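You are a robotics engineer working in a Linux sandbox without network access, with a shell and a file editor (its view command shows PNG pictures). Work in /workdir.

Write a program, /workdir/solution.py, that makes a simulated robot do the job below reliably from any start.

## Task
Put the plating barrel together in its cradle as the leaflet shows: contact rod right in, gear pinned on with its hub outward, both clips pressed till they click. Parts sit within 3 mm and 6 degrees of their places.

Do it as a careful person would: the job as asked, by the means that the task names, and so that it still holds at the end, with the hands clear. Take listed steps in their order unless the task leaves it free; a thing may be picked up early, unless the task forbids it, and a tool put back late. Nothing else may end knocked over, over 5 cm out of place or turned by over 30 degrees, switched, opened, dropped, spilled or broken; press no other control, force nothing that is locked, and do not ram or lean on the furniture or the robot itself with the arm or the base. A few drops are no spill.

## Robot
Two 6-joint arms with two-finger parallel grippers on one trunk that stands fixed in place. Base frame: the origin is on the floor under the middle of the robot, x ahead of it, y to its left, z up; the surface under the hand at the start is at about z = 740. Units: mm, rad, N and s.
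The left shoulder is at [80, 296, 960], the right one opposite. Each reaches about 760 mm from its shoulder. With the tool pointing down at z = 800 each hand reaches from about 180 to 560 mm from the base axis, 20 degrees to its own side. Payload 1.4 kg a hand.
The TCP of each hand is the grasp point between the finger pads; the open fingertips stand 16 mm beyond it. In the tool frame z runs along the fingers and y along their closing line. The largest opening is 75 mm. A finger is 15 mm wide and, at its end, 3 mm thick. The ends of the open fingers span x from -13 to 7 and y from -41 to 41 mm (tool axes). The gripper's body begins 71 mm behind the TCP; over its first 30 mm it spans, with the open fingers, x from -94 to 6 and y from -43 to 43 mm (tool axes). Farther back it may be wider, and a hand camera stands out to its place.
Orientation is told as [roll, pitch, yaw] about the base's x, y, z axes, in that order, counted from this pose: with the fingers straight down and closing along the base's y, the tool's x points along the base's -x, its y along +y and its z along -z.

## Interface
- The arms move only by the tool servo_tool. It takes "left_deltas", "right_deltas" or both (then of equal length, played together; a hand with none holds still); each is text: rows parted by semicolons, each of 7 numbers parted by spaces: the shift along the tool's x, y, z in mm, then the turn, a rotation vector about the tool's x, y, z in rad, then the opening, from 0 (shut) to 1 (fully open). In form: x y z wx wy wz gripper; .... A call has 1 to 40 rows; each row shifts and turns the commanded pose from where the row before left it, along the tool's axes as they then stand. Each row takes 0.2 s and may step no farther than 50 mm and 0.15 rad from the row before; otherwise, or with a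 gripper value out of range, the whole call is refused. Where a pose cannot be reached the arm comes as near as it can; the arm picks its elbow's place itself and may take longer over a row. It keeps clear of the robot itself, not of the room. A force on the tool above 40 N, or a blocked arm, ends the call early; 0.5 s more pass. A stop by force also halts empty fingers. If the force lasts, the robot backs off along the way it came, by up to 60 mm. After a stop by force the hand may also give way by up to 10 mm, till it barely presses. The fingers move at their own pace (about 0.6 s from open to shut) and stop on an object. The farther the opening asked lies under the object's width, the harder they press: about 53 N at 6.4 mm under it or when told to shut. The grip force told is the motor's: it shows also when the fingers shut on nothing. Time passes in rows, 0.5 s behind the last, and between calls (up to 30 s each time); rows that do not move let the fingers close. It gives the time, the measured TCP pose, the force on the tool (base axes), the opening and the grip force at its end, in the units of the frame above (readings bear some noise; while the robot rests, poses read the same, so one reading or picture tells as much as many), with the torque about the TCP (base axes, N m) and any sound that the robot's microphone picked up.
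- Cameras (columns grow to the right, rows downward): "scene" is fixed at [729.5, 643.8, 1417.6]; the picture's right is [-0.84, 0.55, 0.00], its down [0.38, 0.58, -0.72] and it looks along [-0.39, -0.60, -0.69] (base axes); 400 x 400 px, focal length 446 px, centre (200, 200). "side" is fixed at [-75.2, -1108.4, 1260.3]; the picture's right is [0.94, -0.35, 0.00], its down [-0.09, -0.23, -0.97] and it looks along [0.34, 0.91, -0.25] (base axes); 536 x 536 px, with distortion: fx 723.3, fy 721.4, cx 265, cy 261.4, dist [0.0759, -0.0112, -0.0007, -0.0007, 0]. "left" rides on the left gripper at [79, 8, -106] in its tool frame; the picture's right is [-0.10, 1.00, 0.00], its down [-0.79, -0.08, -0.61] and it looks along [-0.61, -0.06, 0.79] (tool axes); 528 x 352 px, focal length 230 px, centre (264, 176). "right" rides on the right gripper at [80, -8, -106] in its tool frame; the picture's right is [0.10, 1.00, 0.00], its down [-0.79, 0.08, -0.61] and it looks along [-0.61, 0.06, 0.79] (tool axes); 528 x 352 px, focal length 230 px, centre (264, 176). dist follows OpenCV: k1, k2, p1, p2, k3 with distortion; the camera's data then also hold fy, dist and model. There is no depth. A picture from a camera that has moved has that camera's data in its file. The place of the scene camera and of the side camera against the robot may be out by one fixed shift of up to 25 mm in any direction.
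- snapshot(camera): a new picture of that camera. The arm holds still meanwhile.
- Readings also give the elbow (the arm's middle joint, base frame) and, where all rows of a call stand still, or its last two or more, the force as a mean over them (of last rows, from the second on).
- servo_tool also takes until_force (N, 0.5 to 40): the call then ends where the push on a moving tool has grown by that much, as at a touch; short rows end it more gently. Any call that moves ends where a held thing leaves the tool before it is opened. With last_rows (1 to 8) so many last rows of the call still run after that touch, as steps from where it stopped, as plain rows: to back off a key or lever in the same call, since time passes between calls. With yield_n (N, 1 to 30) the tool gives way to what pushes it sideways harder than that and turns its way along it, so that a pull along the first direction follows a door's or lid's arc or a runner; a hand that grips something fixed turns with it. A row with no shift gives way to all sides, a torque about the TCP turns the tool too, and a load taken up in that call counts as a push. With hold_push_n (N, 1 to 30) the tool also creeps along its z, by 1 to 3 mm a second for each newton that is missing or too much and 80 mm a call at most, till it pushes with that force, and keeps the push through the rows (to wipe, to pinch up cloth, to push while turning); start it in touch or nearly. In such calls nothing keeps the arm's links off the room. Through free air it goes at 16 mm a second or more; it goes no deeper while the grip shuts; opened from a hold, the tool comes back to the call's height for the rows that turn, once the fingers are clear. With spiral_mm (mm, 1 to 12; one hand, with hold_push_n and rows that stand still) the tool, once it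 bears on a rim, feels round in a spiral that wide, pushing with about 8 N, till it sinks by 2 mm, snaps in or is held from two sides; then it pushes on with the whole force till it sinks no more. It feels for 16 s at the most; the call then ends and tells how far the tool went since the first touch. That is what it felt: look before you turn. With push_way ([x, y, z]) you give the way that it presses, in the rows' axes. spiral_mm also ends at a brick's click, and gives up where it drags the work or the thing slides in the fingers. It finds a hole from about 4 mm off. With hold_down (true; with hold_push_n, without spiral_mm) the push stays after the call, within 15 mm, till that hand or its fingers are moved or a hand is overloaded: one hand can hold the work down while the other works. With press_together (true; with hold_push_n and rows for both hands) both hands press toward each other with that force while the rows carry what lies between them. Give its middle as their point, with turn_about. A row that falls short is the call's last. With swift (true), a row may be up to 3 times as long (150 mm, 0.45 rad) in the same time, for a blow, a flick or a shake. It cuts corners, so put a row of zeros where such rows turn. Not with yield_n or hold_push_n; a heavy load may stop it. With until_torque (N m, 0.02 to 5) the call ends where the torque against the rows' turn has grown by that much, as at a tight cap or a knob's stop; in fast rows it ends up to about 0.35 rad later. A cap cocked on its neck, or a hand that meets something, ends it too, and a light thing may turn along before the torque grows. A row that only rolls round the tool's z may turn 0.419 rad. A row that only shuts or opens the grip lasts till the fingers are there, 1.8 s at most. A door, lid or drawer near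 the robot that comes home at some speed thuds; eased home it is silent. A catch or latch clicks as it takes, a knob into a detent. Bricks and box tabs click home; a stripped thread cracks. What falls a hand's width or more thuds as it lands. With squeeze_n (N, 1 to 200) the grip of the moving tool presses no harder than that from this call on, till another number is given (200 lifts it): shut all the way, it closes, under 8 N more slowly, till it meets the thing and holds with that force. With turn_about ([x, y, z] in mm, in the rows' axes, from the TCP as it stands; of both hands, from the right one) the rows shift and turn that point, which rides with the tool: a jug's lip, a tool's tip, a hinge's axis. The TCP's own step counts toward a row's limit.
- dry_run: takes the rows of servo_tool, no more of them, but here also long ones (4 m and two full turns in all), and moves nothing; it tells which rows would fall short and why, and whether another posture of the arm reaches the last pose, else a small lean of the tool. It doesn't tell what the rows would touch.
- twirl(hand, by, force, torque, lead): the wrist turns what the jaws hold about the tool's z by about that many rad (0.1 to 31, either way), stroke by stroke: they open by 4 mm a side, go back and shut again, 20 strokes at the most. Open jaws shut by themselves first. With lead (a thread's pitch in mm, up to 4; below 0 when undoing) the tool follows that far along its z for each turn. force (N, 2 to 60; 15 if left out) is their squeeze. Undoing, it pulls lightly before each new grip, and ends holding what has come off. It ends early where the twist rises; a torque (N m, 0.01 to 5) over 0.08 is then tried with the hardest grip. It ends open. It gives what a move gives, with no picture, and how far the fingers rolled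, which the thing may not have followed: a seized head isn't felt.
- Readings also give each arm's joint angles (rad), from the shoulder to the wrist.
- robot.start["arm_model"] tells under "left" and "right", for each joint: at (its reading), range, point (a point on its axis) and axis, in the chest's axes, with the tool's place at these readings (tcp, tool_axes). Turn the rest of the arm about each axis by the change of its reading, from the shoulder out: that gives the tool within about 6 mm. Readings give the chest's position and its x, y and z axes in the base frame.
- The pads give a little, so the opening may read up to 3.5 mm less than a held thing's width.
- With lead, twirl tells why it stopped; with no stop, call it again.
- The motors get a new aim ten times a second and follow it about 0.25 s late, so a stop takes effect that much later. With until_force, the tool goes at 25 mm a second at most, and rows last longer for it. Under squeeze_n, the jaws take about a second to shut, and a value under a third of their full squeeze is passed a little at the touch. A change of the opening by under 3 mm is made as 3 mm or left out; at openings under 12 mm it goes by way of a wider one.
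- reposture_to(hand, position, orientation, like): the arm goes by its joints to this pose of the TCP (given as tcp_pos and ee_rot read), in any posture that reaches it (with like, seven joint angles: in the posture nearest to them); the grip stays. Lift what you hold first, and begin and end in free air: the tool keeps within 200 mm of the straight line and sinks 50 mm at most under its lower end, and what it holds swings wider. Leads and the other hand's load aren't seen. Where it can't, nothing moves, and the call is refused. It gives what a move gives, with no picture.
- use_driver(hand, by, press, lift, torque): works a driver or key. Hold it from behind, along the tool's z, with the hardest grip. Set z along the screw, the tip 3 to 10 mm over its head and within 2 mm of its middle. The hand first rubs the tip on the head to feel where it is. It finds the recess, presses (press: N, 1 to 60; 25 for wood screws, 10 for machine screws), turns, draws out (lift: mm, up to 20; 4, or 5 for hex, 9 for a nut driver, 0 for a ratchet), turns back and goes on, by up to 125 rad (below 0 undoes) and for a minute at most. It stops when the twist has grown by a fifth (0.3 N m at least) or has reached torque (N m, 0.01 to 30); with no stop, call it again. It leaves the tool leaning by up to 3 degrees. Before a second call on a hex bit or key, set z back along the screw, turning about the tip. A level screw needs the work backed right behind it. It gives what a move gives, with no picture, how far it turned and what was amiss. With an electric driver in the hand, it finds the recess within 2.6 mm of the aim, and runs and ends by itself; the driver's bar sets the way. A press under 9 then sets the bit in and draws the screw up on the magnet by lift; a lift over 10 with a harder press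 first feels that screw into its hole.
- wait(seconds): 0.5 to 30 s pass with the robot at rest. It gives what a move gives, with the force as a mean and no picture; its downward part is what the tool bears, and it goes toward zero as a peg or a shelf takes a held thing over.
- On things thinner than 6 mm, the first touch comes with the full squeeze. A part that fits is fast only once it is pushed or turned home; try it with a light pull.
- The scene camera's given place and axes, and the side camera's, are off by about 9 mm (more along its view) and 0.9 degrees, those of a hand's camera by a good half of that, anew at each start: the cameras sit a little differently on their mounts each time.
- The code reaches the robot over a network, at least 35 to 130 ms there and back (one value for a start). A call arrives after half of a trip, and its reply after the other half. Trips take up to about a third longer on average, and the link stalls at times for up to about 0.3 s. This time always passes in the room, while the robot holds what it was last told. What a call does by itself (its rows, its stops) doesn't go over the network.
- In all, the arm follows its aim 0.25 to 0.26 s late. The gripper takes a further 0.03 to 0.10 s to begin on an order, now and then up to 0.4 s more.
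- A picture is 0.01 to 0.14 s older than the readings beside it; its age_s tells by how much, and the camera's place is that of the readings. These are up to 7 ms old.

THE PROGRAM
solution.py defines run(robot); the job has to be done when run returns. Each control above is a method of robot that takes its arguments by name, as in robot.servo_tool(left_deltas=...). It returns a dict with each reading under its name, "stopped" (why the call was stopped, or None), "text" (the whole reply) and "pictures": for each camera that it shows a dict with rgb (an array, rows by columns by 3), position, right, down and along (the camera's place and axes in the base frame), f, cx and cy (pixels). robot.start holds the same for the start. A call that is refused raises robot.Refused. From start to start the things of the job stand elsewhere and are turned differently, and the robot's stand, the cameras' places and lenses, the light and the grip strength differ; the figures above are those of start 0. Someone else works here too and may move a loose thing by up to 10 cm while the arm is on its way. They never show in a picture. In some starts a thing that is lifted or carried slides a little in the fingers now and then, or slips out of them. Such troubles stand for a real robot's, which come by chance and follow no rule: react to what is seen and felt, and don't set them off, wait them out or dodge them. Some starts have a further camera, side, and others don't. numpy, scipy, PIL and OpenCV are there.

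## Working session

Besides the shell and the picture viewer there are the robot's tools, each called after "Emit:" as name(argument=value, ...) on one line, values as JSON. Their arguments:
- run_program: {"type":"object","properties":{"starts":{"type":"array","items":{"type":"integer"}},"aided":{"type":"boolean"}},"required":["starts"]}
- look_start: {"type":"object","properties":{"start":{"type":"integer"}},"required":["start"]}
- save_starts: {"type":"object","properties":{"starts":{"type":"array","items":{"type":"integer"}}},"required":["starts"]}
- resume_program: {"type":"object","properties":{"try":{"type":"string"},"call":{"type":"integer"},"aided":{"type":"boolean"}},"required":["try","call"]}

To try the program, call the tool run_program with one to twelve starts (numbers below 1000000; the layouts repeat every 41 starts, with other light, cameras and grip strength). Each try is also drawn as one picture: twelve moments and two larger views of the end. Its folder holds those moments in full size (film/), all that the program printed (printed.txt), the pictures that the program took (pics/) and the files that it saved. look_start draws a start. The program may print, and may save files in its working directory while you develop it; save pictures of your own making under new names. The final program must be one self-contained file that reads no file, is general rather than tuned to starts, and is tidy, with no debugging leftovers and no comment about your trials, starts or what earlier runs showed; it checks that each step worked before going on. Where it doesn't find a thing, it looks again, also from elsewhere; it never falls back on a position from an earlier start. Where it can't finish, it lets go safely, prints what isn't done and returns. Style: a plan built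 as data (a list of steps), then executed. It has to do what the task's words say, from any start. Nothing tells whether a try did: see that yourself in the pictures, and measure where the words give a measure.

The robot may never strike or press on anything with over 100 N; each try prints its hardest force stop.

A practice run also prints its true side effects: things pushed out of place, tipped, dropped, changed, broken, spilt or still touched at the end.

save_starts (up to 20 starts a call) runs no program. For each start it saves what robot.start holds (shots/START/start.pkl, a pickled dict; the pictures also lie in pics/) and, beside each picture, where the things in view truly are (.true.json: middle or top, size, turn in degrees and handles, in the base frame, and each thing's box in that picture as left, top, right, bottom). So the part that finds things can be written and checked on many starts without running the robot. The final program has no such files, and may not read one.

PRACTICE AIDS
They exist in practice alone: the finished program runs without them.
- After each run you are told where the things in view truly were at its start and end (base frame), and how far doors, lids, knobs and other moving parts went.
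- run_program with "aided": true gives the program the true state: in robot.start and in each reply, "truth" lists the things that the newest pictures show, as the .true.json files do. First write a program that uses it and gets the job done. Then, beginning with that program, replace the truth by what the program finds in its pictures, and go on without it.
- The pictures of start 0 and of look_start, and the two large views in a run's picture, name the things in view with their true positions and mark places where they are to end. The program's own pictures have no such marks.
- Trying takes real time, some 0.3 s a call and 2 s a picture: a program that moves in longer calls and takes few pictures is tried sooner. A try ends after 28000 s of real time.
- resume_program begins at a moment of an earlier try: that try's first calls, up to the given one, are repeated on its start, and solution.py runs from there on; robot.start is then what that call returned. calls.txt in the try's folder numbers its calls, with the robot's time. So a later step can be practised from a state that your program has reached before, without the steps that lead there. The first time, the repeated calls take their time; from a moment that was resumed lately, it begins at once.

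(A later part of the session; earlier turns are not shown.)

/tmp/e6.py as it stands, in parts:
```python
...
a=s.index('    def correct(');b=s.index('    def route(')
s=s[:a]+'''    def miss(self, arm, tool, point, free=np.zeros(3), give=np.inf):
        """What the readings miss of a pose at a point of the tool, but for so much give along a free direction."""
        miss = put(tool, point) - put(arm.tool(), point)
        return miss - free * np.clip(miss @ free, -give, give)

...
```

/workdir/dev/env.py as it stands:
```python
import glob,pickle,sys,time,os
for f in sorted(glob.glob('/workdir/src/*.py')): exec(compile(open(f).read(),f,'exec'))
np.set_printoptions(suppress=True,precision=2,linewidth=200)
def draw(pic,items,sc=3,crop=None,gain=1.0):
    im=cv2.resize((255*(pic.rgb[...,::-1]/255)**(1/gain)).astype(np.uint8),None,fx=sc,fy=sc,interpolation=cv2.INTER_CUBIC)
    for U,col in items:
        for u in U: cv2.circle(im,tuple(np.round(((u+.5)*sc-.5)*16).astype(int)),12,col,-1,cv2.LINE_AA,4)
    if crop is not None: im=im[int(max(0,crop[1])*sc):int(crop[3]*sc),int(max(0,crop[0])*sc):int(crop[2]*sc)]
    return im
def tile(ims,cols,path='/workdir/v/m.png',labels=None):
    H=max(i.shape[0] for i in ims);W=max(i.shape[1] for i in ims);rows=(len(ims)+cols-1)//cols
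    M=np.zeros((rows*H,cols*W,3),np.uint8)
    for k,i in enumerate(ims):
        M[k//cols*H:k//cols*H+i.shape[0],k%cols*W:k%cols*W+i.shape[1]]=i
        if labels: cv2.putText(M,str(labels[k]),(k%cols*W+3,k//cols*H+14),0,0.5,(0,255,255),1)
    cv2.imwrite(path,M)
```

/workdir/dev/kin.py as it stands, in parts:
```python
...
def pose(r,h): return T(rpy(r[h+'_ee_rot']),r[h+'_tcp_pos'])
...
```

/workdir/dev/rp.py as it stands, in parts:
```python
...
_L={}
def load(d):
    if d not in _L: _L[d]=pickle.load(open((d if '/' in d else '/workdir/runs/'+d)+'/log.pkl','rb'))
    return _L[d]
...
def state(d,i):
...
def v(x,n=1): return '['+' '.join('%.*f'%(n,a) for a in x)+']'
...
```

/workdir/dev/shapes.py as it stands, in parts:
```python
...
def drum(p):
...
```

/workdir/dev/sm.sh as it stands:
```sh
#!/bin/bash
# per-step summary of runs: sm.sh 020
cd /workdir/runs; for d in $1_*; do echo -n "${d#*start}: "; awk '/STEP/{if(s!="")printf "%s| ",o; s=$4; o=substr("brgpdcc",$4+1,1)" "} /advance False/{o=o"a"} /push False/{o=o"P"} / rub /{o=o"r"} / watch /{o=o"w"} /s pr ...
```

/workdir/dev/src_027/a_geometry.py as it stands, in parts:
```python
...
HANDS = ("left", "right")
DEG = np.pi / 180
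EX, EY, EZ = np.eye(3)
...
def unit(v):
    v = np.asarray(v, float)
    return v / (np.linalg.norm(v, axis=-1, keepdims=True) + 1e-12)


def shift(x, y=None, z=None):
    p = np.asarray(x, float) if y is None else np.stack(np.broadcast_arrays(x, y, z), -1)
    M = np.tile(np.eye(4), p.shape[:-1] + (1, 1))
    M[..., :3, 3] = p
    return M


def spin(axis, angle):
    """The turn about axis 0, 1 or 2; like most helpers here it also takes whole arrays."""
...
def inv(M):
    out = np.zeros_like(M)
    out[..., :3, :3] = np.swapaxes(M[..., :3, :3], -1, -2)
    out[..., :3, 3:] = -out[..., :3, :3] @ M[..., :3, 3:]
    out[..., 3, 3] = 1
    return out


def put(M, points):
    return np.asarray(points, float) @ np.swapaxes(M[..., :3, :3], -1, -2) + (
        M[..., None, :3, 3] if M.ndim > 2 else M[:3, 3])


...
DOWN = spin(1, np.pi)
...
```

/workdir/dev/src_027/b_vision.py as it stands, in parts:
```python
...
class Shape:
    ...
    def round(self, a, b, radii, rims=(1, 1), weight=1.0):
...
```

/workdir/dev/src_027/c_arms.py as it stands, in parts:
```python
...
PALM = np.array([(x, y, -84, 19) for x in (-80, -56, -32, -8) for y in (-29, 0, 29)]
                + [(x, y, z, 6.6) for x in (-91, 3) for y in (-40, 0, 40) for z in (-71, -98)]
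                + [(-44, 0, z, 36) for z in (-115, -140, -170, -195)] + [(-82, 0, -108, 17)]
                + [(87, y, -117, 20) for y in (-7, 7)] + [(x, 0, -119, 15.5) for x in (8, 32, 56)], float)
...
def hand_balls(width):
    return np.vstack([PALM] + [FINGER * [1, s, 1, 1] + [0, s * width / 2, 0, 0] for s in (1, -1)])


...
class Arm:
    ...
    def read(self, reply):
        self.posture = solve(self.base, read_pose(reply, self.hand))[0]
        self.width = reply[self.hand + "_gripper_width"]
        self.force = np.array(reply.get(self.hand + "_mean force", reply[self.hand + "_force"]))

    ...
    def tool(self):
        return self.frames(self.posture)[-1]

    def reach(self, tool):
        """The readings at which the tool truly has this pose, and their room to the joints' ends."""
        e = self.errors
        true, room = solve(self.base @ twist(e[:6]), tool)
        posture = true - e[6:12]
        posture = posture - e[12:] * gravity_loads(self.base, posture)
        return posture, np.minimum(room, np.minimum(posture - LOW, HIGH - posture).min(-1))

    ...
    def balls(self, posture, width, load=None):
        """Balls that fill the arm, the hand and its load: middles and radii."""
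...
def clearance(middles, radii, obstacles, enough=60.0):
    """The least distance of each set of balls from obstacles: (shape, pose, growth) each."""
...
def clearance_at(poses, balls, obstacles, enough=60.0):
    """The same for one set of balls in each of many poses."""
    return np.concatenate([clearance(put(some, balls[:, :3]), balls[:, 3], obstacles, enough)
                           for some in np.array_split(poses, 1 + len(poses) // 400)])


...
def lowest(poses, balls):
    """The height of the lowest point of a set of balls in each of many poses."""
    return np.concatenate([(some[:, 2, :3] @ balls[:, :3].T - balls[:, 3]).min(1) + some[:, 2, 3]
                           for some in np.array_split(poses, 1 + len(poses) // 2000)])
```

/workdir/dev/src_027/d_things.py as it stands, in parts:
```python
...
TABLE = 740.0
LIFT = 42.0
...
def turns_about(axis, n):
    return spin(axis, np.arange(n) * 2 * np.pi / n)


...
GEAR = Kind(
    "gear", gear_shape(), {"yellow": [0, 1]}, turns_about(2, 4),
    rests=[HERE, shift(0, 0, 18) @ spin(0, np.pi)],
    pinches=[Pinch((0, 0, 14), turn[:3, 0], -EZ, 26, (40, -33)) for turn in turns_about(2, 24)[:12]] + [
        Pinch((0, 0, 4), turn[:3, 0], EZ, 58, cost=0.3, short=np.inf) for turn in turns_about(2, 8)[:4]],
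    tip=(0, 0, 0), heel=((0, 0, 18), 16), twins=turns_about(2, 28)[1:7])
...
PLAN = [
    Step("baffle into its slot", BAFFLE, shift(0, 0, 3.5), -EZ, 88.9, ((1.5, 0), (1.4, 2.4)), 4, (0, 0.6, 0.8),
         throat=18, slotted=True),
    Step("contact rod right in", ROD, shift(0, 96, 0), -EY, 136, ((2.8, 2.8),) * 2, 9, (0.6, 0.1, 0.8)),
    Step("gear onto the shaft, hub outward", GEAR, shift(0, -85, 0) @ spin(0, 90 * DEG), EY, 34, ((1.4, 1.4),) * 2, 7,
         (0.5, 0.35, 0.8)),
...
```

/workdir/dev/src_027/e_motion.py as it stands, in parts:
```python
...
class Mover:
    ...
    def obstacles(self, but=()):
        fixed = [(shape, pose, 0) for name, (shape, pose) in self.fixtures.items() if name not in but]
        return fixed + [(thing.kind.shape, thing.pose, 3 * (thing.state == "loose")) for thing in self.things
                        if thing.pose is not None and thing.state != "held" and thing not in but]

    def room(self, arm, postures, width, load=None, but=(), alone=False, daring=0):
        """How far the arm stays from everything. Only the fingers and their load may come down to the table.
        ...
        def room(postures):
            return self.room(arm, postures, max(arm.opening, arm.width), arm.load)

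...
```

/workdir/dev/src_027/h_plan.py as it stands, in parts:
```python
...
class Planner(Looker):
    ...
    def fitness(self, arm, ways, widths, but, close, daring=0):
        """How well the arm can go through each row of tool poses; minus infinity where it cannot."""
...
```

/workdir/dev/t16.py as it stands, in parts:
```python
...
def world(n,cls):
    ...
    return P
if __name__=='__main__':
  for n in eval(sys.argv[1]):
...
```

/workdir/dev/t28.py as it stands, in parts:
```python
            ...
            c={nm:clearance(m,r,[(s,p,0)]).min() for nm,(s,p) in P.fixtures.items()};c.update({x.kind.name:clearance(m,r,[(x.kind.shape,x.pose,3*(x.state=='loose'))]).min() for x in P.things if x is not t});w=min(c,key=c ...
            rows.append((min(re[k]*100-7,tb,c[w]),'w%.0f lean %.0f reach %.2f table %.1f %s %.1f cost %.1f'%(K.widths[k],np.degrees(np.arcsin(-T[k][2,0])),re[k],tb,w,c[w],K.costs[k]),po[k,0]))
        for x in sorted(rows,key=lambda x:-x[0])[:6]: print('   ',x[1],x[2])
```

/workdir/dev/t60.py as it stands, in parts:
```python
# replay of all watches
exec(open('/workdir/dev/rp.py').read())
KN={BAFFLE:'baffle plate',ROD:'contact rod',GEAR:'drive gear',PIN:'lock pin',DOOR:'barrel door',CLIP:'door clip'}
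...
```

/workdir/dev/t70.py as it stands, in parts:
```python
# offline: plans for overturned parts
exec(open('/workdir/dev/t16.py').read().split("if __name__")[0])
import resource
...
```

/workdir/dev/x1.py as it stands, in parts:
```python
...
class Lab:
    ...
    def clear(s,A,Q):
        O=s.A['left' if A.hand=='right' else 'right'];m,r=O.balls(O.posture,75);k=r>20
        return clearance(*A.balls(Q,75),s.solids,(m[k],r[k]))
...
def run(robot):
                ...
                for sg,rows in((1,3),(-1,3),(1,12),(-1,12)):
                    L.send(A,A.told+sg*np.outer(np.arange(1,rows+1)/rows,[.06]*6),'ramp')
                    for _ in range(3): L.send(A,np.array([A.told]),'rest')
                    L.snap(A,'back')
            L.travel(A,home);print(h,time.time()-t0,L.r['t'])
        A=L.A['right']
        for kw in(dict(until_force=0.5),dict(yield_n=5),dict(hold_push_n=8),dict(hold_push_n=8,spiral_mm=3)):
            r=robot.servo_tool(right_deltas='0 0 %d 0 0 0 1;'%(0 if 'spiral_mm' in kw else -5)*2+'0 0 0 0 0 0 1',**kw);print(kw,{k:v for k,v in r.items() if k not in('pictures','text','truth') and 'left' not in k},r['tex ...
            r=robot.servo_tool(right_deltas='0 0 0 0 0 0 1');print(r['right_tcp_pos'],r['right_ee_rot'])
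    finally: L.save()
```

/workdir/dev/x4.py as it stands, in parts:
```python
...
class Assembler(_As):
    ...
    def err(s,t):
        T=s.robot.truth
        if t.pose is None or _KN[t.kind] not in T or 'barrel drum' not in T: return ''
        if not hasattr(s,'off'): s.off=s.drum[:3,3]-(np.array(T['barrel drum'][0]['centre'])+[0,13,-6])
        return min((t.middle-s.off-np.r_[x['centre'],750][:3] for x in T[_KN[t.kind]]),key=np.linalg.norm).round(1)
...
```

```bash
cd /workdir; bash dev/sm.sh 027; for s in 102 143; do echo == $s; awk '/STEP 3/,/STEP 4/' runs/027_start$s/trace.txt | grep -vE " drum | move | measured" | cut -c1-250; done
```

```text
102: b war| r wp| g a| p dKTdTdTKTKTKTKTKT  711s
110: b w| r wp| g w| p KTd| d w| c | c   958s
133: b warar| r wp| g w| p dTd| d wp| c | c da  950s
143: b w| r waaaap| g | p dKTKTdwaaTdTTTT| d w| c wa| c d  1391s
50: b warar| r wp| g | p d| d w| c d| c aa  858s
66: b warar| r wp| g aa| p d| d w| c a| c   826s
69: b w| r wp| g w| p KTd| d w| c | c   954s
92: b warar| r wp| g w| p d| d w| c d| c   924s
== 102
223  484s STEP 3 pin through the shaft
225  487s locate pin 0.38 [43 -117 -62] [ 2.7 -1.4  0.4]
225  487s choose right detour merit -2.9 width 7 lean 48 spot cpu 81
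225  487s rake
227  506s [('0.22/20', '[0.0 -1.5 -0.0][0.7 0.0 0.0]'), ('0.26/19', '[0.0 -2.8 -1.1][0.7 -0.0 0.0]'), ('0.28/19', '[0.0 -2.7 -1.2][1.2 -0.0 0.0]'), ('0.22/20', '[0.0 -3.1 -0.3][0.1 0.0 -0.0]'), ('0.19/16', '[-0.0 -2.9 -5.5][1.1 -0.0 0.0]')]
227  506s TROUBLE Trouble('the pin is not where it was')
230  511s locate pin 0.35 [47 -118 -62] [ 6.7 -1.8  0.4]
230  511s choose right detour merit -3.0 width 7 lean 48 spot cpu 97
232  522s  pregrasp q 0.33 [-0.2 -6.4 -0.6][-2.0 0.0 -0.0] [4.9 4.4 0.6]
239  530s  lower 1.2 miss [-0.4 0.4 -1.2] F [-1 -1 1]
240  531s  grip 0 -> 0.0
241  532s  grip 18 -> 17.8
241  532s TROUBLE Trouble('the fingers missed the pin')
245  545s locate pin 0.57 [85 -138 -62] [0.9 0.2 0.4]
245  545s choose right detour merit -1.4 width 7 lean 48 spot cpu 102
247  555s  pregrasp q 0.44 [-0.1 3.5 2.4][-1.0 0.1 -0.0] [3.4 3.6 0.5]
254  563s  lower 1.5 miss [-0.3 -0.7 -1.5] F [-0 0 3]
255  564s  grip 0 -> 0.0
256  566s  grip 18 -> 18.0
256  566s TROUBLE Trouble('the fingers missed the pin')
270  618s locate pin 0.38 [83 -67 -62] [0.1 2.8 0.4]
270  618s choose left direct merit -inf width 13 lean -84 spot cpu 116
270  618s rake
270  618s raked [83 -67 -62] [('[0.44 -0.36 -0.10 -0.93 0.01 -0.01]', '[1 -1 1]'), ('[0.17 0.87 -0.29 -0.98 0.51 -1.91]', '[-4 -1 1]')]
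270  618s TROUBLE Trouble('the pin lay badly for both hands')
275  639s locate pin 0.44 [86 -71 -62] [ 2.8 -1.1  0.4]
275  639s choose left direct merit -inf width 13 lean -84 spot cpu 128
275  639s rake
275  639s raked [86 -71 -62] [('[0.44 -0.35 -0.10 -0.93 0.01 -0.01]', '[0 -0 0]'), ('[0.13 0.89 -0.40 -1.03 0.48 -1.61]', '[-4 -0 1]')]
275  639s TROUBLE Trouble('the pin lay badly for both hands')
282  682s locate pin 0.35 [85 -69 -62] [2.  0.9 0.4]
282  682s choose left direct merit -inf width 13 lean -84 spot cpu 143
282  682s rake
282  682s raked [85 -69 -62] [('[0.44 -0.36 -0.10 -0.93 0.00 0.01]', '[0 -1 -1]'), ('[0.61 0.90 -0.53 -0.74 -0.35 1.87]', '[-1 -1 0]')]
282  682s TROUBLE Trouble('the pin lay badly for both hands')
285  697s locate pin 0.37 [88 -70 -62] [4.9 0.3 0.4]
285  697s choose left direct merit -inf width 13 lean -84 spot cpu 154
285  697s rake
285  697s raked [88 -70 -62] [('[0.44 -0.35 -0.10 -0.93 0.00 0.01]', '[-0 -0 0]'), ('[0.47 0.80 -0.34 -1.08 -0.00 1.73]', '[5 3 -0]')]
285  697s TROUBLE Trouble('the pin lay badly for both hands')
288  711s locate pin 0.40 [85 -69 -62] [2.3 1.1 0.4]
288  711s choose left direct merit -inf width 13 lean -84 spot cpu 164
288  711s rake
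288  711s raked [85 -69 -62] [('[0.44 -0.36 -0.10 -0.94 0.00 0.00]', '[-0 -1 -0]'), ('[0.29 0.86 -0.20 -1.33 0.41 1.88]', '[-0 0 2]')]
288  711s TROUBLE Trouble('the pin lay badly for both hands')
== 143
232  481s STEP 3 pin through the shaft
234  484s locate pin 0.48 [43 -116 -62] [ 2.6 -0.7  0.4]
234  484s choose right detour merit -3.4 width 7 lean 48 spot cpu 84
234  484s rake
238  512s  grip 0 -> 0.0
238  512s  pregrasp q 0.37 [-0.1 -3.0 -2.8][2.1 -0.0 -0.0] [4.1 3.1 0.5]
245  519s  lower 1.3 miss [-1.4 -0.8 -1.3] F [-8 -2 2]
247  525s raked [27 -123 -61] [('[0.45 -0.34 -0.12 -0.93 -0.00 0.01]', '[-1 1 -0]'), ('[0.26 0.99 -0.28 -1.36 0.59 0.86]', '[1 1 -3]')]
247  525s TROUBLE Trouble('the pin lay badly for both hands')
251  549s locate pin 0.39 [24 -124 -62] [ 1.3 -0.2  0.4]
251  549s choose left direct merit -inf width 13 lean -84 spot cpu 106
251  549s rake
254  576s  grip 0 -> 0.0
254  576s  pregrasp q 0.36 [-0.1 -2.4 -1.8][-0.3 -0.1 0.0] [4.  1.2 0.5]
261  583s  lower 0.2 miss [-0.2 0.1 -0.2] F [-5 -1 2]
263  589s raked [9 -131 -62] [('[0.45 -0.34 -0.12 -0.93 0.00 0.00]', '[-0 0 -0]'), ('[0.21 1.02 -0.28 -1.36 0.46 -0.84]', '[3 1 -3]')]
263  589s TROUBLE Trouble('the pin lay badly for both hands')
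266  595s locate pin 0.48 [-1 -136 -62] [1.6 0.9 0.4]
266  595s choose right detour merit -0.1 width 41 lean 42 spot cpu 126
269  610s  pregrasp q 0.39 [0.0 -1.2 -1.0][-1.4 -0.0 0.0] [3.  1.6 0.4]
276  617s  lower 1.1 miss [-0.2 -0.5 -1.1] F [0 0 2]
277  619s  grip 0 -> 40.8
280  626s  held 0.41 tip [-0.9 -0.3 -0.4] turn [-0.1 -0.0 0.2] w 40.8 
290  637s  lower 0.4 miss [-0.7 -0.8 -0.4] F [-2 -1 2]
292  639s  grip 61 -> 60.8
295  647s locate pin 0.48 [-123 -180 -62] [ 0.8 -2.3  0.4]
295  647s choose right direct merit 0.6 width 13 lean -18 spot cpu 133
297  655s  pregrasp q 0.43 [0.0 -0.6 -0.9][-1.9 0.1 0.0] [ 1.7 -3.   0.4]
303  662s  lower 0.7 miss [-0.1 0.2 -0.7] F [-0 0 3]
304  663s  grip 0 -> 11.8
309  675s  held 0.49 tip [0.9 0.1 0.2] turn [-0.0 -0.0 0.1] w 11.8 
318  699s  watch 0.50/18[-0.9 0.1 0.3] 0.50/9[-0.8 0.3 0.5] 0.37/19[-0.9 0.1 0.4] 0.43/12[-1.0 0.0 0.3] tip [0.0 0.1 -0.3] turn [-0.0 0.0 0.0] ERR [6.4 5.6 9.5]
324  705s  advance False 25:24.5[-0.3 -0.6]F2 23:22.2[0.2 -0.2]F2 20:19.1[-2.1 1.5]F1 18:16.6[-4.3 1.0]F2
327  708s  advance False 20:17.4[-5.5 1.6]F2
332  713s  advance True 14:13.6[-0.8 0.0]F2 6:6.1[-0.8 -0.4]F3 4:3.9[-1.0 0.0]F2
335  716s  push True f4:0.6[-0.9 -0.3][-1 0 3] f6:-1.1[-1.5 0.8][-2 -2 8]
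337  718s  grip 32 -> 31.8
340  726s inspect False q 0.12 [0.2 -0.3 3.7] [-0.1 -0.3 -0.0] [([-5.0, -117.0, -62.0], 55.0, 90)]
342  729s inspect False q 0.12 [-0.2 0.3 20.8] [-0.8 -0.5 -0.0] [([-5.0, -117.0, -62.0], 55.0, 90)]
344  733s inspect False q 0.17 [0.5 -0.7 -0.2] [-0.0 -0.1 0.0] [([-5.0, -117.0, -62.0], 55.0, 90)]
346  737s inspect False q 0.15 [0.4 -0.6 19.6] [0.0 -0.2 -0.0] [([-5.0, -117.0, -62.0], 55.0, 90)]
348  742s inspect False q 0.17 [0.0 0.1 13.8] [0.7 0.4 0.0] [([-5.0, -117.0, -62.0], 55.0, 90)]
350  747s inspect False q 0.14 [0.1 0.3 12.7] [-0.2 0.1 0.0] [([-5.0, -117.0, -62.0], 55.0, 90)]
350  747s TROUBLE Trouble('the pin is not in its place')
355  757s locate pin 0.40 [-4 -117 -62] [ 2.8 -0.2  0.4]
355  757s choose right detour merit -0.8 width 42 lean 48 spot cpu 151
358  774s  pregrasp q 0.45 [-0.0 2.6 -2.7][-0.4 0.1 0.0] [2.1 3.5 0.5]
365  782s  lower -0.3 miss [0.7 0.1 0.3] F [-7 -2 2]
366  784s  grip 0 -> 11.5
369  794s  held 0.00 tip [0.0 0.0 0.0] turn [0.0 0.0 0.0] w 11.5 DOUBT
379  805s  lower 1.2 miss [-0.0 -0.4 -1.2] F [-1 -1 2]
381  807s  grip 32 -> 31.5
384  813s locate pin 0.50 [-107 -107 -62] [ 3.3 -0.3  0.4]
384  813s choose right direct merit -1.0 width 13 lean 18 spot cpu 163
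386  825s  pregrasp q 0.51 [0.0 1.6 1.8][0.5 0.1 -0.0] [ 2.5 -2.7  0.4]
393  832s  lower -0.2 miss [-0.2 -0.5 0.2] F [-3 -2 2]
394  833s  grip 0 -> 11.5
400  849s  held 0.48 tip [-0.8 0.1 -0.7] turn [-0.0 -0.1 -0.0] w 11.5 
400  849s TROUBLE Trouble('the pin has slid in the fingers')
402  852s put away
402  852s TROUBLE Trouble('there is no place to set the pin down')
403  854s put away
405  859s  held 0.57 tip [-0.1 -0.0 0.0] turn [0.0 0.0 0.1] w 11.5 
415  869s  lower 1.2 miss [0.6 -0.1 -1.2] F [-6 -2 4]
417  871s  grip 32 -> 31.5
420  875s locate pin 0.38 [-114 -134 -62] [ 3.7 -2.7  0.4]
420  875s choose right direct merit -1.2 width 13 lean 24 spot cpu 174
422  888s  pregrasp q 0.56 [0.0 0.6 1.9][-1.4 -0.0 0.0] [ 1.8 -2.6  0.4]
429  896s  lower 0.5 miss [-0.4 0.6 -0.5] F [0 -0 2]
430  897s  grip 0 -> 11.5
435  911s  held 0.47 tip [0.2 0.0 0.0] turn [0.0 0.1 0.1] w 11.5 
435  911s TROUBLE Trouble('the pin has slid in the fingers')
437  914s put away
439  922s  held 0.57 tip [-0.1 0.2 -0.1] turn [-0.1 -0.0 -0.1] w 11.5 
449  932s  lower 0.6 miss [-0.2 0.2 -0.6] F [0 -0 2]
451  935s  grip 32 -> 31.5
454  942s locate pin 0.44 [-55 -236 -61] [ 3.3 -1.4  0.6]
454  942s choose right direct merit -1.7 width 13 lean 24 spot cpu 181
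456  951s  pregrasp q 0.42 [-0.0 -0.7 0.9][0.0 -0.1 -0.0] [ 2.4 -0.7  0.6]
463  959s  lower 0.9 miss [-0.0 -0.3 -0.9] F [-0 0 2]
464  960s  grip 0 -> 11.5
469  973s  held 0.53 tip [-0.5 0.1 -0.3] turn [-0.0 -0.0 -0.0] w 11.5 
469  973s TROUBLE Trouble('the pin has slid in the fingers')
471  976s put away
474  989s  held 0.61 tip [-0.2 -0.0 0.1] turn [0.0 0.2 0.1] w 11.5 
484  999s  lower 1.5 miss [0.2 0.2 -1.5] F [-4 -0 4]
486 1002s  grip 32 -> 31.5
489 1006s locate pin 0.53 [-141 -138 -62] [ 1.7 -1.2  0.4]
489 1006s choose right direct merit 0.3 width 13 lean -18 spot cpu 187
492 1020s  pregrasp q 0.48 [0.0 -0.5 0.9][-0.6 0.1 0.0] [ 1.5 -2.2  0.4]
499 1028s  lower 0.5 miss [0.5 0.1 -0.5] F [-3 0 2]
500 1029s  grip 0 -> 11.8
506 1043s  held 0.53 tip [-0.0 0.1 -0.3] turn [-0.0 0.1 0.1] w 11.8 
517 1054s  advance True 25:26.9[-0.7 0.0]F1 23:24.7[-1.3 0.0]F2 20:21.0[-1.3 -0.3]F1 18:18.5[0.1 0.4]F0 15:16.2[0.1 0.6]F1 7:8.7[-0.3 0.7]F2 3:3.9[-0.2 0.4]F3
520 1057s  push True f4:-1.0[-2.9 0.0][1 0 2] f6:-2.6[-2.2 0.6][-6 -2 6]
522 1060s  grip 32 -> 31.8
525 1066s inspect True q 0.62 [-0.1 -0.1 -0.6] [0.5 -0.1 0.0] [([-2.0, -112.0, 5.0], 81.0, 0)]
525 1066s STEP 4 door onto the collar
```

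```bash
cd /workdir; export OMP_NUM_THREADS=1; awk '/STEP 3/,/STEP 4/' runs/027_start143/trace.txt | sed -n '/^304/,/^337/p;/^394/,/^400/p' | cut -c1-200; python dev/ov.py 027_start102 226 231 246 c3; cp v/m.png v/a.png; python dev/ov.py 027_start143 308 311 313 c3; python - <<'EOF'
import cv2,numpy as np
cv2.imwrite('/workdir/v/m.png',np.vstack([cv2.imread('/workdir/v/a.png'),cv2.imread('/workdir/v/m.png')]))
EOF
```

```text
304  663s  grip 0 -> 11.8
308  675s   move 35:34.3[-0.5 -2.1]F2 x2 aside [0.0 0.0 0.0] trim [0.4 2.1 -0.5]
309  675s  held 0.49 tip [0.9 0.1 0.2] turn [-0.0 -0.0 0.1] w 11.8 
309  675s  drum 0.28/67  mouth [0.0 0.0 0.0] [0.0 0.0 0.0]
309  675s  measured False ERR [6.4 6.5 8.8]
311  682s  drum 0.18/228  mouth [0.0 0.0 0.0] [0.0 0.0 0.0]
313  686s  drum 0.15/197  mouth [0.0 0.0 0.0] [0.0 0.0 0.0]
315  689s  drum 0.14/239  mouth [0.0 0.0 0.0] [0.0 0.0 0.0]
317  692s  drum 0.17/199  mouth [0.0 0.0 0.0] [0.0 0.0 0.0]
318  699s  watch 0.50/18[-0.9 0.1 0.3] 0.50/9[-0.8 0.3 0.5] 0.37/19[-0.9 0.1 0.4] 0.43/12[-1.0 0.0 0.3] tip [0.0 0.1 -0.3] turn [-0.0 0.0 0.0] ERR [6.4 5.6 9.5]
320  701s   move 28:25.9[-0.1 -0.7]F2 x2 aside [0.0 0.0 0.0] trim [1.0 2.9 -0.5]
324  705s  advance False 25:24.5[-0.3 -0.6]F2 23:22.2[0.2 -0.2]F2 20:19.1[-2.1 1.5]F1 18:16.6[-4.3 1.0]F2
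326  707s   move 22:19.2[-5.4 1.8]F1 x2 aside [2.4 0.0 0.0] trim [5.2 2.0 -0.5]
327  708s  advance False 20:17.4[-5.5 1.6]F2
329  710s   move 22:15.6[-0.7 0.7]F-3 x2 aside [-2.4 0.0 0.0] trim [5.7 1.1 -0.5]
332  713s  advance True 14:13.6[-0.8 0.0]F2 6:6.1[-0.8 -0.4]F3 4:3.9[-1.0 0.0]F2
335  716s  push True f4:0.6[-0.9 -0.3][-1 0 3] f6:-1.1[-1.5 0.8][-2 -2 8]
337  718s  grip 32 -> 31.8
394  833s  grip 0 -> 11.5
399  849s   move 35:36.7[1.6 0.1]F2 x2 aside [0.0 0.0 0.0] trim [1.9 1.6 -2.6]
400  849s  held 0.48 tip [-0.8 0.1 -0.7] turn [-0.0 -0.1 -0.0] w 11.5 
```

View /workdir/v/m.png

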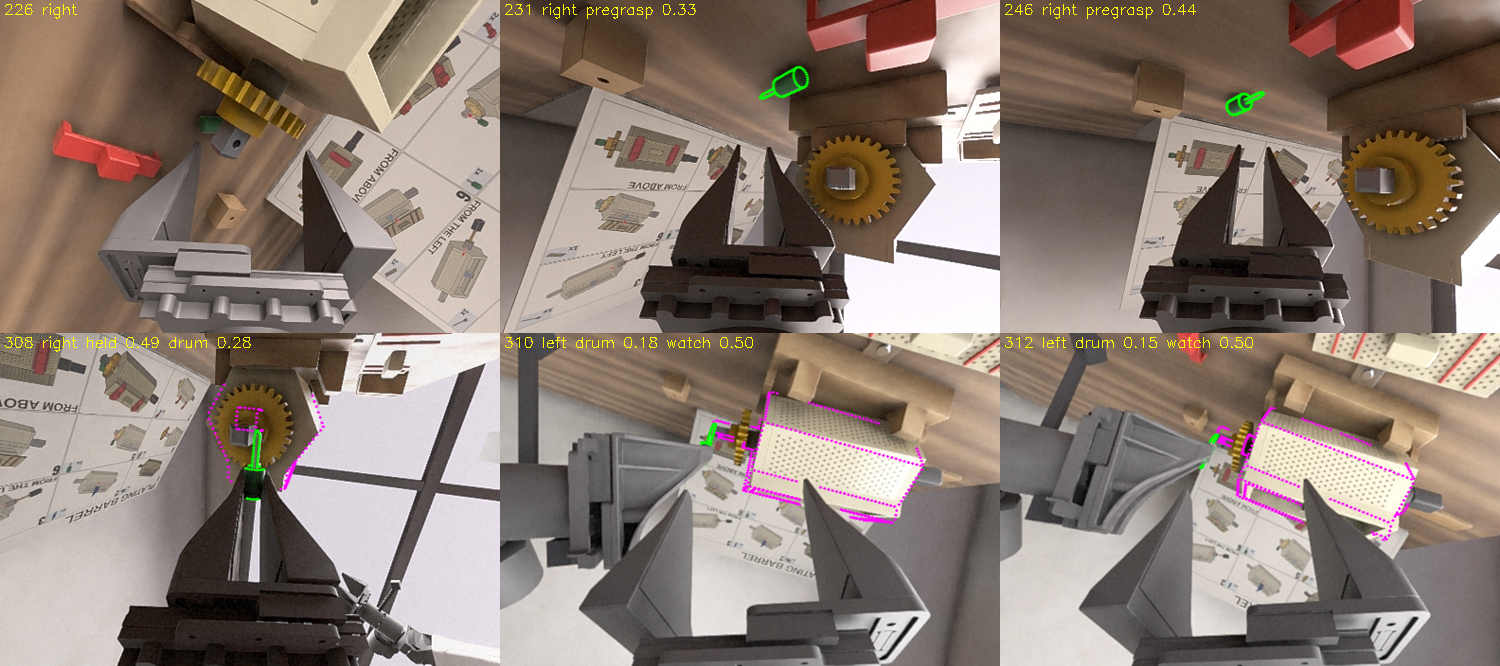

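```bash
cd /workdir; export OMP_NUM_THREADS=1; cat > /tmp/h.py <<'EOF'
exec(open('/workdir/dev/rp.py').read())
for d in sys.argv[1:]:
    L=load(d);last=None;o=[]
    for i,(n,kw,r) in enumerate(L['log']):
        for t in r.get('truth') or []:
            if t['name']=='barrel drum':
                k=(tuple(t['centre']),t['yaw'],t.get('tilt'))
                if last is None or np.abs(np.subtract(k[0],last[0])).max()>2.5 or abs(k[2]-last[2])>2: o.append((i,k));last=k
                j=i
    print(d,o)
    _L.clear()
EOF
python /tmp/h.py $(cd runs; ls -d 027* 026*); cat > /tmp/h2.py <<'EOF'
exec(open('/workdir/dev/rp.py').read())
d=sys.argv[1];L=load(d);i0,i1=int(sys.argv[2]),int(sys.argv[3])
A,g=state(d,i0);a=g.arm
for i in range(i0+1,i1):
    n,kw,r=L['log'][i]
    if 'right_ee_rot' not in r: continue
    a.read(r);m,rad=a.balls(a.posture,a.width)
    o={k:round(float(clearance(m[None],rad,[(sh,p,0)])[0]),1) for k,(sh,p) in A.fixtures.items() if k in('leaflet','jig','drum')}
    gear=[t for t in A.things if t.kind is GEAR][0]
    print(i,v(put(inv(A.drum),a.tool()[:3,3])),v(a.posture,2),'w%.0f'%a.width,'F',v(a.force),o,'gear %.1f'%clearance(m[None],rad,[(GEAR.shape,gear.pose,0)])[0],'table %.1f'%(m[:,2]-rad-740).min(),r.get('heard'))
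EOF
python /tmp/h2.py 027_start143 236 282
```

```text
026_start37 [(1, ((545.0, -13.0, 814.0), -90.0, 0))]
026_start38 [(0, ((445.0, -13.0, 814.0), -90.0, 0)), (78, ((449.0, -15.0, 820.0), -94.0, 6)), (94, ((446.0, -14.0, 814.0), -90.0, 0)), (139, ((448.0, -16.0, 820.0), -94.0, 6))]
026_start39 [(0, ((445.0, 37.0, 814.0), -90.0, 0)), (128, ((447.0, 37.0, 815.0), -90.0, 3)), (131, ((447.0, 37.0, 816.0), -90.0, 6)), (133, ((445.0, 37.0, 815.0), -90.0, 2)), (140, ((447.0, 37.0, 816.0), -90.0, 6)), (142, ((445.0, 37.0, 815.0), -90.0, 3)), (144, ((444.0, 37.0, 814.0), -90.0, 0))]
026_start44 [(1, ((445.0, 87.0, 814.0), -90.0, 0))]
026_start51 [(0, ((545.0, 87.0, 814.0), -90.0, 0))]
026_start73 [(0, ((495.0, 37.0, 814.0), -90.0, 0))]
027_start102 [(1, ((595.0, 37.0, 814.0), -90.0, 0))]
027_start110 [(1, ((495.0, 87.0, 814.0), -90.0, 0))]
027_start133 [(1, ((545.0, 87.0, 814.0), -90.0, 0)), (82, ((547.0, 87.0, 815.0), -90.0, 4)), (86, ((545.0, 87.0, 814.0), -90.0, 1)), (92, ((547.0, 87.0, 816.0), -90.0, 5)), (93, ((544.0, 87.0, 815.0), -90.0, 2))]
027_start143 [(1, ((595.0, 37.0, 814.0), -90.0, 0)), (264, ((600.0, 41.0, 823.0), -87.0, 6)), (322, ((596.0, 38.0, 816.0), -88.0, 1)), (366, ((594.0, 40.0, 821.0), -91.0, 5)), (367, ((595.0, 38.0, 814.0), -89.0, 0))]
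027_start50 [(1, ((545.0, -13.0, 814.0), -90.0, 0)), (83, ((547.0, -13.0, 815.0), -90.0, 3)), (87, ((545.0, -12.0, 814.0), -90.0, 0)), (92, ((547.0, -12.0, 815.0), -90.0, 3)), (96, ((546.0, -13.0, 814.0), -90.0, 0)), (221, ((547.0, -11.0, 817.0), -90.0, 2)), (222, ((545.0, -12.0, 814.0), -91.0, 0))]
027_start66 [(1, ((545.0, -13.0, 814.0), -90.0, 0))]
027_start69 [(0, ((495.0, 87.0, 814.0), -90.0, 0))]
027_start92 [(0, ((545.0, 87.0, 814.0), -90.0, 0)), (78, ((547.0, 87.0, 816.0), -90.0, 4)), (83, ((545.0, 87.0, 814.0), -90.0, 1)), (86, ((547.0, 87.0, 815.0), -90.0, 4)), (90, ((544.0, 87.0, 814.0), -90.0, 0))]
237 [43.2 -124.5 -4.7] [0.28 1.15 -0.64 -1.15 0.57 0.85] w0 F [0.3 -0.2 1.7] {'drum': 15.4, 'jig': 41.7, 'leaflet': 60.0} gear 14.6 table 46.9 None
238 [43.1 -121.4 -26.9] [0.28 1.20 -0.64 -1.20 0.57 0.85] w0 F [-6.0 -0.8 1.9] {'drum': 8.9, 'jig': 35.0, 'leaflet': 60.0} gear 8.4 table 24.7 None
239 [47.1 -118.3 -27.3] [0.29 1.22 -0.67 -1.20 0.56 0.85] w0 F [0.8 0.0 2.0] {'drum': 8.2, 'jig': 31.1, 'leaflet': 60.0} gear 7.2 table 24.4 None
240 [46.5 -117.8 -28.0] [0.29 1.21 -0.67 -1.20 0.56 0.85] w0 F [1.5 0.2 0.4] {'drum': 7.5, 'jig': 31.7, 'leaflet': 60.0} gear 6.3 table 23.7 None
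241 [45.7 -117.7 -35.3] [0.29 1.23 -0.66 -1.22 0.57 0.85] w0 F [-7.7 -2.4 1.3] {'drum': 0.8, 'jig': 29.9, 'leaflet': 60.0} gear 5.0 table 16.4 None
242 [46.5 -117.2 -39.8] [0.29 1.24 -0.66 -1.24 0.57 0.85] w0 F [0.0 0.1 1.7] {'drum': 1.4, 'jig': 29.0, 'leaflet': 60.0} gear 3.6 table 11.9 None
243 [45.4 -117.3 -45.4] [0.29 1.25 -0.65 -1.25 0.58 0.85] w0 F [-7.4 -1.8 3.5] {'drum': 0.4, 'jig': 29.4, 'leaflet': 60.0} gear 1.8 table 6.3 None
244 [47.6 -116.7 -46.5] [0.28 1.26 -0.67 -1.25 0.58 0.85] w0 F [-8.0 -2.4 1.8] {'drum': 2.4, 'jig': 27.3, 'leaflet': 60.0} gear 1.4 table 5.2 None
245 [5.4 -139.3 -42.7] [0.26 1.05 -0.27 -1.41 0.59 0.87] w0 F [6.8 1.3 -1.1] {'drum': 3.4, 'jig': 58.6, 'leaflet': 60.0} gear 17.1 table 9.0 None
246 [7.5 -138.9 -12.2] [0.26 0.99 -0.28 -1.36 0.59 0.86] w0 F [0.6 0.6 -2.8] {'drum': 3.7, 'jig': 60.0, 'leaflet': 60.0} gear 18.8 table 39.6 None
247 [7.5 -138.9 -11.9] [0.26 0.99 -0.28 -1.36 0.59 0.86] w0 F [0.7 0.5 -2.7] {'drum': 3.7, 'jig': 60.0, 'leaflet': 60.0} gear 18.8 table 39.9 None
248 [-113.1 -532.4 141.7] [-0.56 0.45 -0.06 -0.86 0.29 -0.74] w75 F [0.7 0.5 -1.3] {'drum': 60.0, 'jig': 60.0, 'leaflet': 60.0} gear 60.0 table 173.8 None
249 [-26.4 -168.6 30.7] [0.17 0.97 -0.48 -0.68 0.32 -1.90] w75 F [-0.5 -0.4 1.9] {'drum': 41.5, 'jig': 60.0, 'leaflet': 60.0} gear 49.1 table 77.6 None
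251 [25.3 -121.0 -7.1] [0.23 1.19 -0.65 -1.13 0.43 -0.87] w12 F [-5.6 -1.3 1.6] {'drum': 6.4, 'jig': 37.9, 'leaflet': 60.0} gear 8.0 table 42.8 None
253 [25.3 -120.9 -7.0] [0.23 1.19 -0.65 -1.13 0.43 -0.87] w0 F [-6.2 -1.2 1.4] {'drum': 5.3, 'jig': 41.7, 'leaflet': 60.0} gear 9.8 table 46.8 None
254 [28.0 -119.8 -29.1] [0.23 1.25 -0.68 -1.17 0.43 -0.87] w0 F [-7.5 -1.2 2.6] {'drum': 2.9, 'jig': 27.9, 'leaflet': 60.0} gear 14.3 table 24.7 None
255 [30.7 -117.9 -28.3] [0.23 1.26 -0.70 -1.16 0.44 -0.87] w0 F [-7.0 -1.8 2.0] {'drum': 5.3, 'jig': 28.1, 'leaflet': 60.0} gear 12.5 table 25.5 None
256 [29.7 -116.0 -28.6] [0.23 1.26 -0.70 -1.17 0.44 -0.87] w0 F [-3.6 -0.6 2.8] {'drum': 4.3, 'jig': 28.5, 'leaflet': 60.0} gear 10.7 table 25.2 None
257 [29.4 -116.1 -35.9] [0.23 1.27 -0.69 -1.18 0.44 -0.87] w0 F [-5.1 -2.0 1.4] {'drum': 0.0, 'jig': 25.2, 'leaflet': 60.0} gear 12.5 table 18.0 None
258 [29.1 -116.8 -43.3] [0.23 1.28 -0.69 -1.20 0.44 -0.87] w0 F [-1.1 0.3 1.5] {'drum': 0.9, 'jig': 19.2, 'leaflet': 60.0} gear 13.3 table 10.6 None
259 [30.5 -115.5 -44.9] [0.23 1.29 -0.70 -1.21 0.44 -0.87] w0 F [-0.6 0.5 2.0] {'drum': -0.2, 'jig': 17.9, 'leaflet': 60.0} gear 12.1 table 9.1 None
260 [30.3 -116.7 -49.0] [0.23 1.30 -0.70 -1.21 0.44 -0.86] w0 F [-5.2 -0.7 1.5] {'drum': 0.8, 'jig': 18.0, 'leaflet': 60.0} gear 14.8 table 4.9 None
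261 [-13.4 -136.6 -43.9] [0.21 1.09 -0.27 -1.41 0.46 -0.85] w0 F [6.4 2.2 -2.8] {'drum': 18.0, 'jig': 45.6, 'leaflet': 60.0} gear 28.2 table 10.1 None
262 [-10.6 -136.4 -13.3] [0.21 1.02 -0.28 -1.36 0.46 -0.84] w0 F [2.8 1.3 -3.3] {'drum': 8.5, 'jig': 55.1, 'leaflet': 60.0} gear 18.6 table 40.7 None
263 [-10.5 -136.4 -13.1] [0.21 1.02 -0.28 -1.36 0.46 -0.84] w0 F [2.3 0.8 -2.6] {'drum': 8.5, 'jig': 55.3, 'leaflet': 60.0} gear 18.6 table 40.9 None
264 [-56.7 -166.7 40.6] [0.21 0.78 -0.17 -0.88 0.24 -1.76] w75 F [5.0 0.9 -1.3] {'drum': 34.5, 'jig': 60.0, 'leaflet': 60.0} gear 50.2 table 81.7 None
266 [-5.5 -145.3 -5.9] [0.28 1.03 -0.48 -1.05 0.48 0.69] w75 F [-0.5 -0.5 2.1] {'drum': 25.0, 'jig': 44.6, 'leaflet': 60.0} gear 17.1 table 44.9 None
267 [-5.3 -145.4 -6.1] [0.28 1.03 -0.47 -1.05 0.48 0.69] w75 F [0.1 0.0 1.8] {'drum': 25.0, 'jig': 44.4, 'leaflet': 60.0} gear 16.8 table 44.8 None
269 [-5.8 -144.8 -30.6] [0.28 1.08 -0.48 -1.08 0.50 0.71] w52 F [-6.5 -1.6 1.2] {'drum': 16.3, 'jig': 50.8, 'leaflet': 60.0} gear 13.3 table 20.1 None
270 [-0.8 -143.1 -29.1] [0.28 1.09 -0.50 -1.08 0.50 0.72] w52 F [-7.4 -2.0 1.6] {'drum': 11.9, 'jig': 46.9, 'leaflet': 60.0} gear 10.1 table 21.6 None
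271 [0.4 -141.4 -29.0] [0.28 1.10 -0.51 -1.08 0.51 0.73] w52 F [-0.8 -1.1 1.6] {'drum': 11.0, 'jig': 46.1, 'leaflet': 60.0} gear 8.8 table 21.8 None
272 [-2.3 -141.9 -37.2] [0.28 1.11 -0.51 -1.08 0.51 0.73] w52 F [-3.0 -1.3 1.9] {'drum': 13.0, 'jig': 46.6, 'leaflet': 60.0} gear 10.6 table 13.7 None
273 [-1.5 -141.5 -42.4] [0.28 1.12 -0.51 -1.10 0.52 0.72] w52 F [0.4 -1.0 2.3] {'drum': 12.4, 'jig': 42.9, 'leaflet': 60.0} gear 10.5 table 8.5 None
274 [-2.0 -141.6 -46.6] [0.28 1.13 -0.50 -1.11 0.52 0.72] w52 F [-3.3 -0.9 1.6] {'drum': 13.0, 'jig': 42.4, 'leaflet': 60.0} gear 9.4 table 4.3 None
275 [-1.6 -141.1 -49.3] [0.28 1.13 -0.49 -1.13 0.51 0.72] w52 F [0.5 0.1 2.3] {'drum': 12.7, 'jig': 41.4, 'leaflet': 60.0} gear 8.1 table 1.7 None
276 [-1.8 -141.3 -50.4] [0.28 1.13 -0.49 -1.14 0.51 0.72] w41 F [1.2 0.1 1.4] {'drum': 7.9, 'jig': 46.6, 'leaflet': 60.0} gear 9.2 table 0.6 None
277 [-1.1 -140.4 -13.5] [0.28 1.07 -0.52 -1.04 0.52 0.73] w41 F [0.3 -1.1 -3.7] {'drum': 7.4, 'jig': 54.1, 'leaflet': 60.0} gear 11.2 table 37.5 None
278 [-128.0 -181.3 -6.7] [0.42 0.51 0.52 -1.72 -0.10 -0.09] w41 F [0.0 -0.0 1.6] {'drum': 60.0, 'jig': 60.0, 'leaflet': 60.0} gear 60.0 table 44.2 None
280 [-128.9 -181.5 -14.6] [0.42 0.53 0.53 -1.75 -0.10 -0.09] w41 F [-0.5 -0.4 2.6] {'drum': 60.0, 'jig': 60.0, 'leaflet': 60.0} gear 60.0 table 36.3 None
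281 [-127.1 -182.1 -15.0] [0.42 0.53 0.53 -1.76 -0.11 -0.09] w41 F [-2.0 -2.1 1.8] {'drum': 60.0, 'jig': 60.0, 'leaflet': 60.0} gear 60.0 table 35.8 None
```

```bash
cd /workdir; export OMP_NUM_THREADS=1; cat > dev/t71.py <<'EOF'
# offline: rakes for the pin
exec(open('/workdir/dev/t16.py').read().split("if __name__")[0])
def study(self,thing,count,mode,gear=True):
        kind, was, draw, fingers = thing.kind, thing.pose, self.random.uniform, hand_balls(0)[len(PALM):]
        anchor, tall = put(was, kind.anchor), min(thing.height, 13)
        homeward = unit((put(self.drum, (-60, 230 * np.sign(anchor[1] - self.drum[1, 3]), 0)) - anchor) * [1, 1, 0])
        headings = turns_about(2, 36)[:, :3, :3] @ homeward
        gains = 3 * headings @ homeward + 0.25 * clearance_at(shift(25 * headings) @ was, kind.balls, self.obstacles([thing]), 12.0)
        likely = self.random.choice(36, count, p=np.exp(gains) / np.exp(gains).sum())
        headings, backs, heights = headings[likely], draw(10, 10 + 0.6 * kind.size, (count, 1)), draw(0.3, 0.7, count) * tall - 2
        az,le,ro=draw(-1.5, 1.5, count),draw(0.2, 1.2, count),draw(-2.1, 2.1, count)
        turns = spin(2, az) @ spin(1, -le) @ spin(2, ro) @ DOWN
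        starts = shift(anchor - backs * headings) @ turns @ shift(0, 0, -16)
        starts[:, 2, 3] += TABLE + heights - lowest(starts, fingers * [1, 1, 1, 0])
        good = clearance_at(starts, fingers, [(kind.shape, was, 0)], 5.0) > 0
        ends=shift((backs + 25) * headings + (tall - 2) * EZ) @ starts;mid=shift(((backs + 25) * headings + (tall - 2) * EZ)/2) @ starts
        up=np.tile(EZ,(count,1)) if mode=='v' else unit(EZ-starts[:,:3,2]) if mode=='b' else -starts[:,:3,2]
        ways = np.stack([shift(up*LIFT) @ starts,shift(up*20) @ starts, starts,mid, ends,shift(up*30)@ends], 1)
        idx=np.flatnonzero(good);out=[]
        for arm in self.arms.values():
            P,r=arm.reach(ways[idx]);ok=(r.min(1)>0.07);P,r,ii=P[ok],r[ok].min(1),idx[ok]
            if not len(ii): continue
            w=np.concatenate([self.room(arm,p,0,but=[thing,'table'],alone=True).min(1) for p in np.array_split(P,1+len(P)//150)])
            t=np.concatenate([self.room(arm,p[:,2],0,but=[thing],alone=True) for p in np.array_split(P,1+len(P)//150)])
            m=np.where(t>0,np.minimum(w,12)*0.4+gains[likely][ii]-5*np.maximum(0,-0.65-P[...,2].min(1))-backs[ii,0]/20,-99)
            for k in np.argsort(-m)[:2]: j=ii[k];out.append((m[k],'%s m%.1f wide %.1f elbow %.2f head %s back %.0f az %.0f lean %.0f roll %.0f'%(arm.hand,m[k],w[k],P[k,:,2].min(),headings[j][:2].round(1),backs[j,0],az[j]/DEG,le[j]/DEG,ro[j]/DEG)))
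        for _,o in sorted(out)[::-1][:2]: print('  ',mode,o,flush=True)
for n in eval(sys.argv[1]):
    P=world(n,Planner)
    for step,thing in list(zip(PLAN,P.things))[:3]: thing.pose=P.drum@step.seat;thing.state='placed'
    t=P.things[3];print(n,put(inv(P.drum),t.middle),'head',put(inv(P.drum),put(t.pose,t.kind.anchor)))
    for mode in 'vbz': study(P,t,15000,mode)
EOF
time python dev/t71.py "[20,10,28]"
```

```text
20 [  42.  -115.   -61.6] head [  31.56 -118.87  -61.74]
   v right m5.9 wide 2.8 elbow -0.50 head [-0.9 -0.5] back 21 az 42 lean 43 roll -87
   v right m5.8 wide 2.9 elbow -0.74 head [-0.9 -0.5] back 15 az 41 lean 34 roll -86
   b right m6.8 wide 4.6 elbow -0.62 head [-0.9 -0.4] back 12 az 83 lean 59 roll 51
   b right m6.3 wide 3.4 elbow -0.55 head [-0.9 -0.5] back 17 az 42 lean 37 roll -102
   z right m7.0 wide 5.6 elbow -0.66 head [-0.9 -0.5] back 20 az 46 lean 39 roll -94
   z right m6.4 wide 4.9 elbow -0.58 head [-1.  -0.2] back 18 az 50 lean 42 roll -106
10 [ 94.  -99.  -61.6] head [ 82.94 -97.7  -61.74]
   v right m7.3 wide 5.5 elbow -0.65 head [-0.5 -0.9] back 15 az 40 lean 45 roll -59
   v right m7.0 wide 5.9 elbow -0.79 head [-0.6 -0.8] back 14 az 43 lean 44 roll -45
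   b right m8.9 wide 10.0 elbow -0.68 head [-0.5 -0.9] back 14 az 52 lean 50 roll -65
   b right m7.8 wide 7.3 elbow -0.49 head [-0.5 -0.9] back 18 az 47 lean 54 roll -65
   z right m8.8 wide 11.1 elbow -0.84 head [-0.6 -0.8] back 14 az 56 lean 49 roll -72
   z right m7.5 wide 8.1 elbow -0.71 head [-0.1 -1. ] back 15 az 42 lean 42 roll -60
28 [ 255.  -242.   -61.6] head [ 248.4  -233.03  -61.74]
   v right m8.8 wide 18.9 elbow -0.76 head [-0.9 -0.3] back 25 az 12 lean 58 roll -93
   v right m8.8 wide 13.2 elbow -0.86 head [-1.   0.2] back 18 az 42 lean 57 roll 63
   b right m8.9 wide 19.1 elbow -0.69 head [-0.8 -0.6] back 20 az 15 lean 60 roll -87
   b right m8.8 wide 21.5 elbow -0.75 head [-0.9 -0.5] back 23 az 15 lean 59 roll -90
   z right m9.5 wide 14.0 elbow -0.65 head [-0.9  0.4] back 22 az 38 lean 64 roll 63
   z right m9.3 wide 13.9 elbow -0.74 head [-1.  0.] back 20 az 2 lean 56 roll -78
real	0m51.544s
user	0m50.260s
sys	0m1.263s
```

```bash
cd /workdir; export OMP_NUM_THREADS=1; cat > dev/t72.py <<'EOF'
exec(open('/workdir/dev/t16.py').read().split("if __name__")[0])
for n in eval(sys.argv[1]):
    P=world(n,Planner)
    for step,thing in list(zip(PLAN,P.things))[:3]: thing.pose=P.drum@step.seat;thing.state='placed'
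    t=P.things[3];k=t.kind;tools=t.pose@k.grips;o=str(n)
    for mode in 'vbz':
        up=np.tile(EZ,(len(tools),1)) if mode=='v' else unit(EZ-tools[:,:3,2]) if mode=='b' else -tools[:,:3,2]
        ways=shift(up[:,None]*np.array([0,15,42])[:,None])@tools[:,None]
        m=np.array([P.fitness(a,ways,k.widths+11,[t],['table'],3)-k.costs for a in P.arms.values()]);h,j=np.unravel_index(m.argmax(),m.shape)
        o+=' | %s %s %.1f w%.0f lean %.0f'%(mode,HANDS[h][0],m[h,j],k.widths[j],np.degrees(np.arcsin(-tools[j,2,0])))
    print(o,flush=True)
EOF
time python dev/t72.py "[20,10,28,25,9,22,35,14,5,17]"
```

```text
20 | v r -4.3 w7 lean 48 | b r -4.2 w7 lean 48 | z r -4.2 w7 lean 48
10 | v r -4.7 w42 lean 48 | b r -4.5 w42 lean 48 | z r -4.5 w42 lean 48
28 | v l -inf w13 lean -84 | b l -inf w13 lean -84 | z l -inf w13 lean -84
25 | v r -3.2 w7 lean 36 | b r -2.8 w7 lean 36 | z r -2.8 w7 lean 36
9 | v r -2.5 w23 lean 42 | b r -2.3 w23 lean 42 | z r -2.3 w23 lean 42
22 | v r -2.1 w41 lean 36 | b l -2.5 w7 lean 24 | z r -2.1 w41 lean 36
35 | v r -2.1 w23 lean 30 | b r -2.1 w23 lean 30 | z r -2.1 w23 lean 30
14 | v r -1.7 w7 lean 30 | b r -1.7 w7 lean 30 | z r -1.7 w7 lean 30
5 | v r -1.6 w23 lean 36 | b r -1.6 w23 lean 36 | z r -1.6 w23 lean 36
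17 | v r -1.6 w23 lean 36 | b r -1.5 w41 lean 42 | z r -1.5 w41 lean 42
real	0m26.077s
user	0m25.447s
sys	0m0.469s
```

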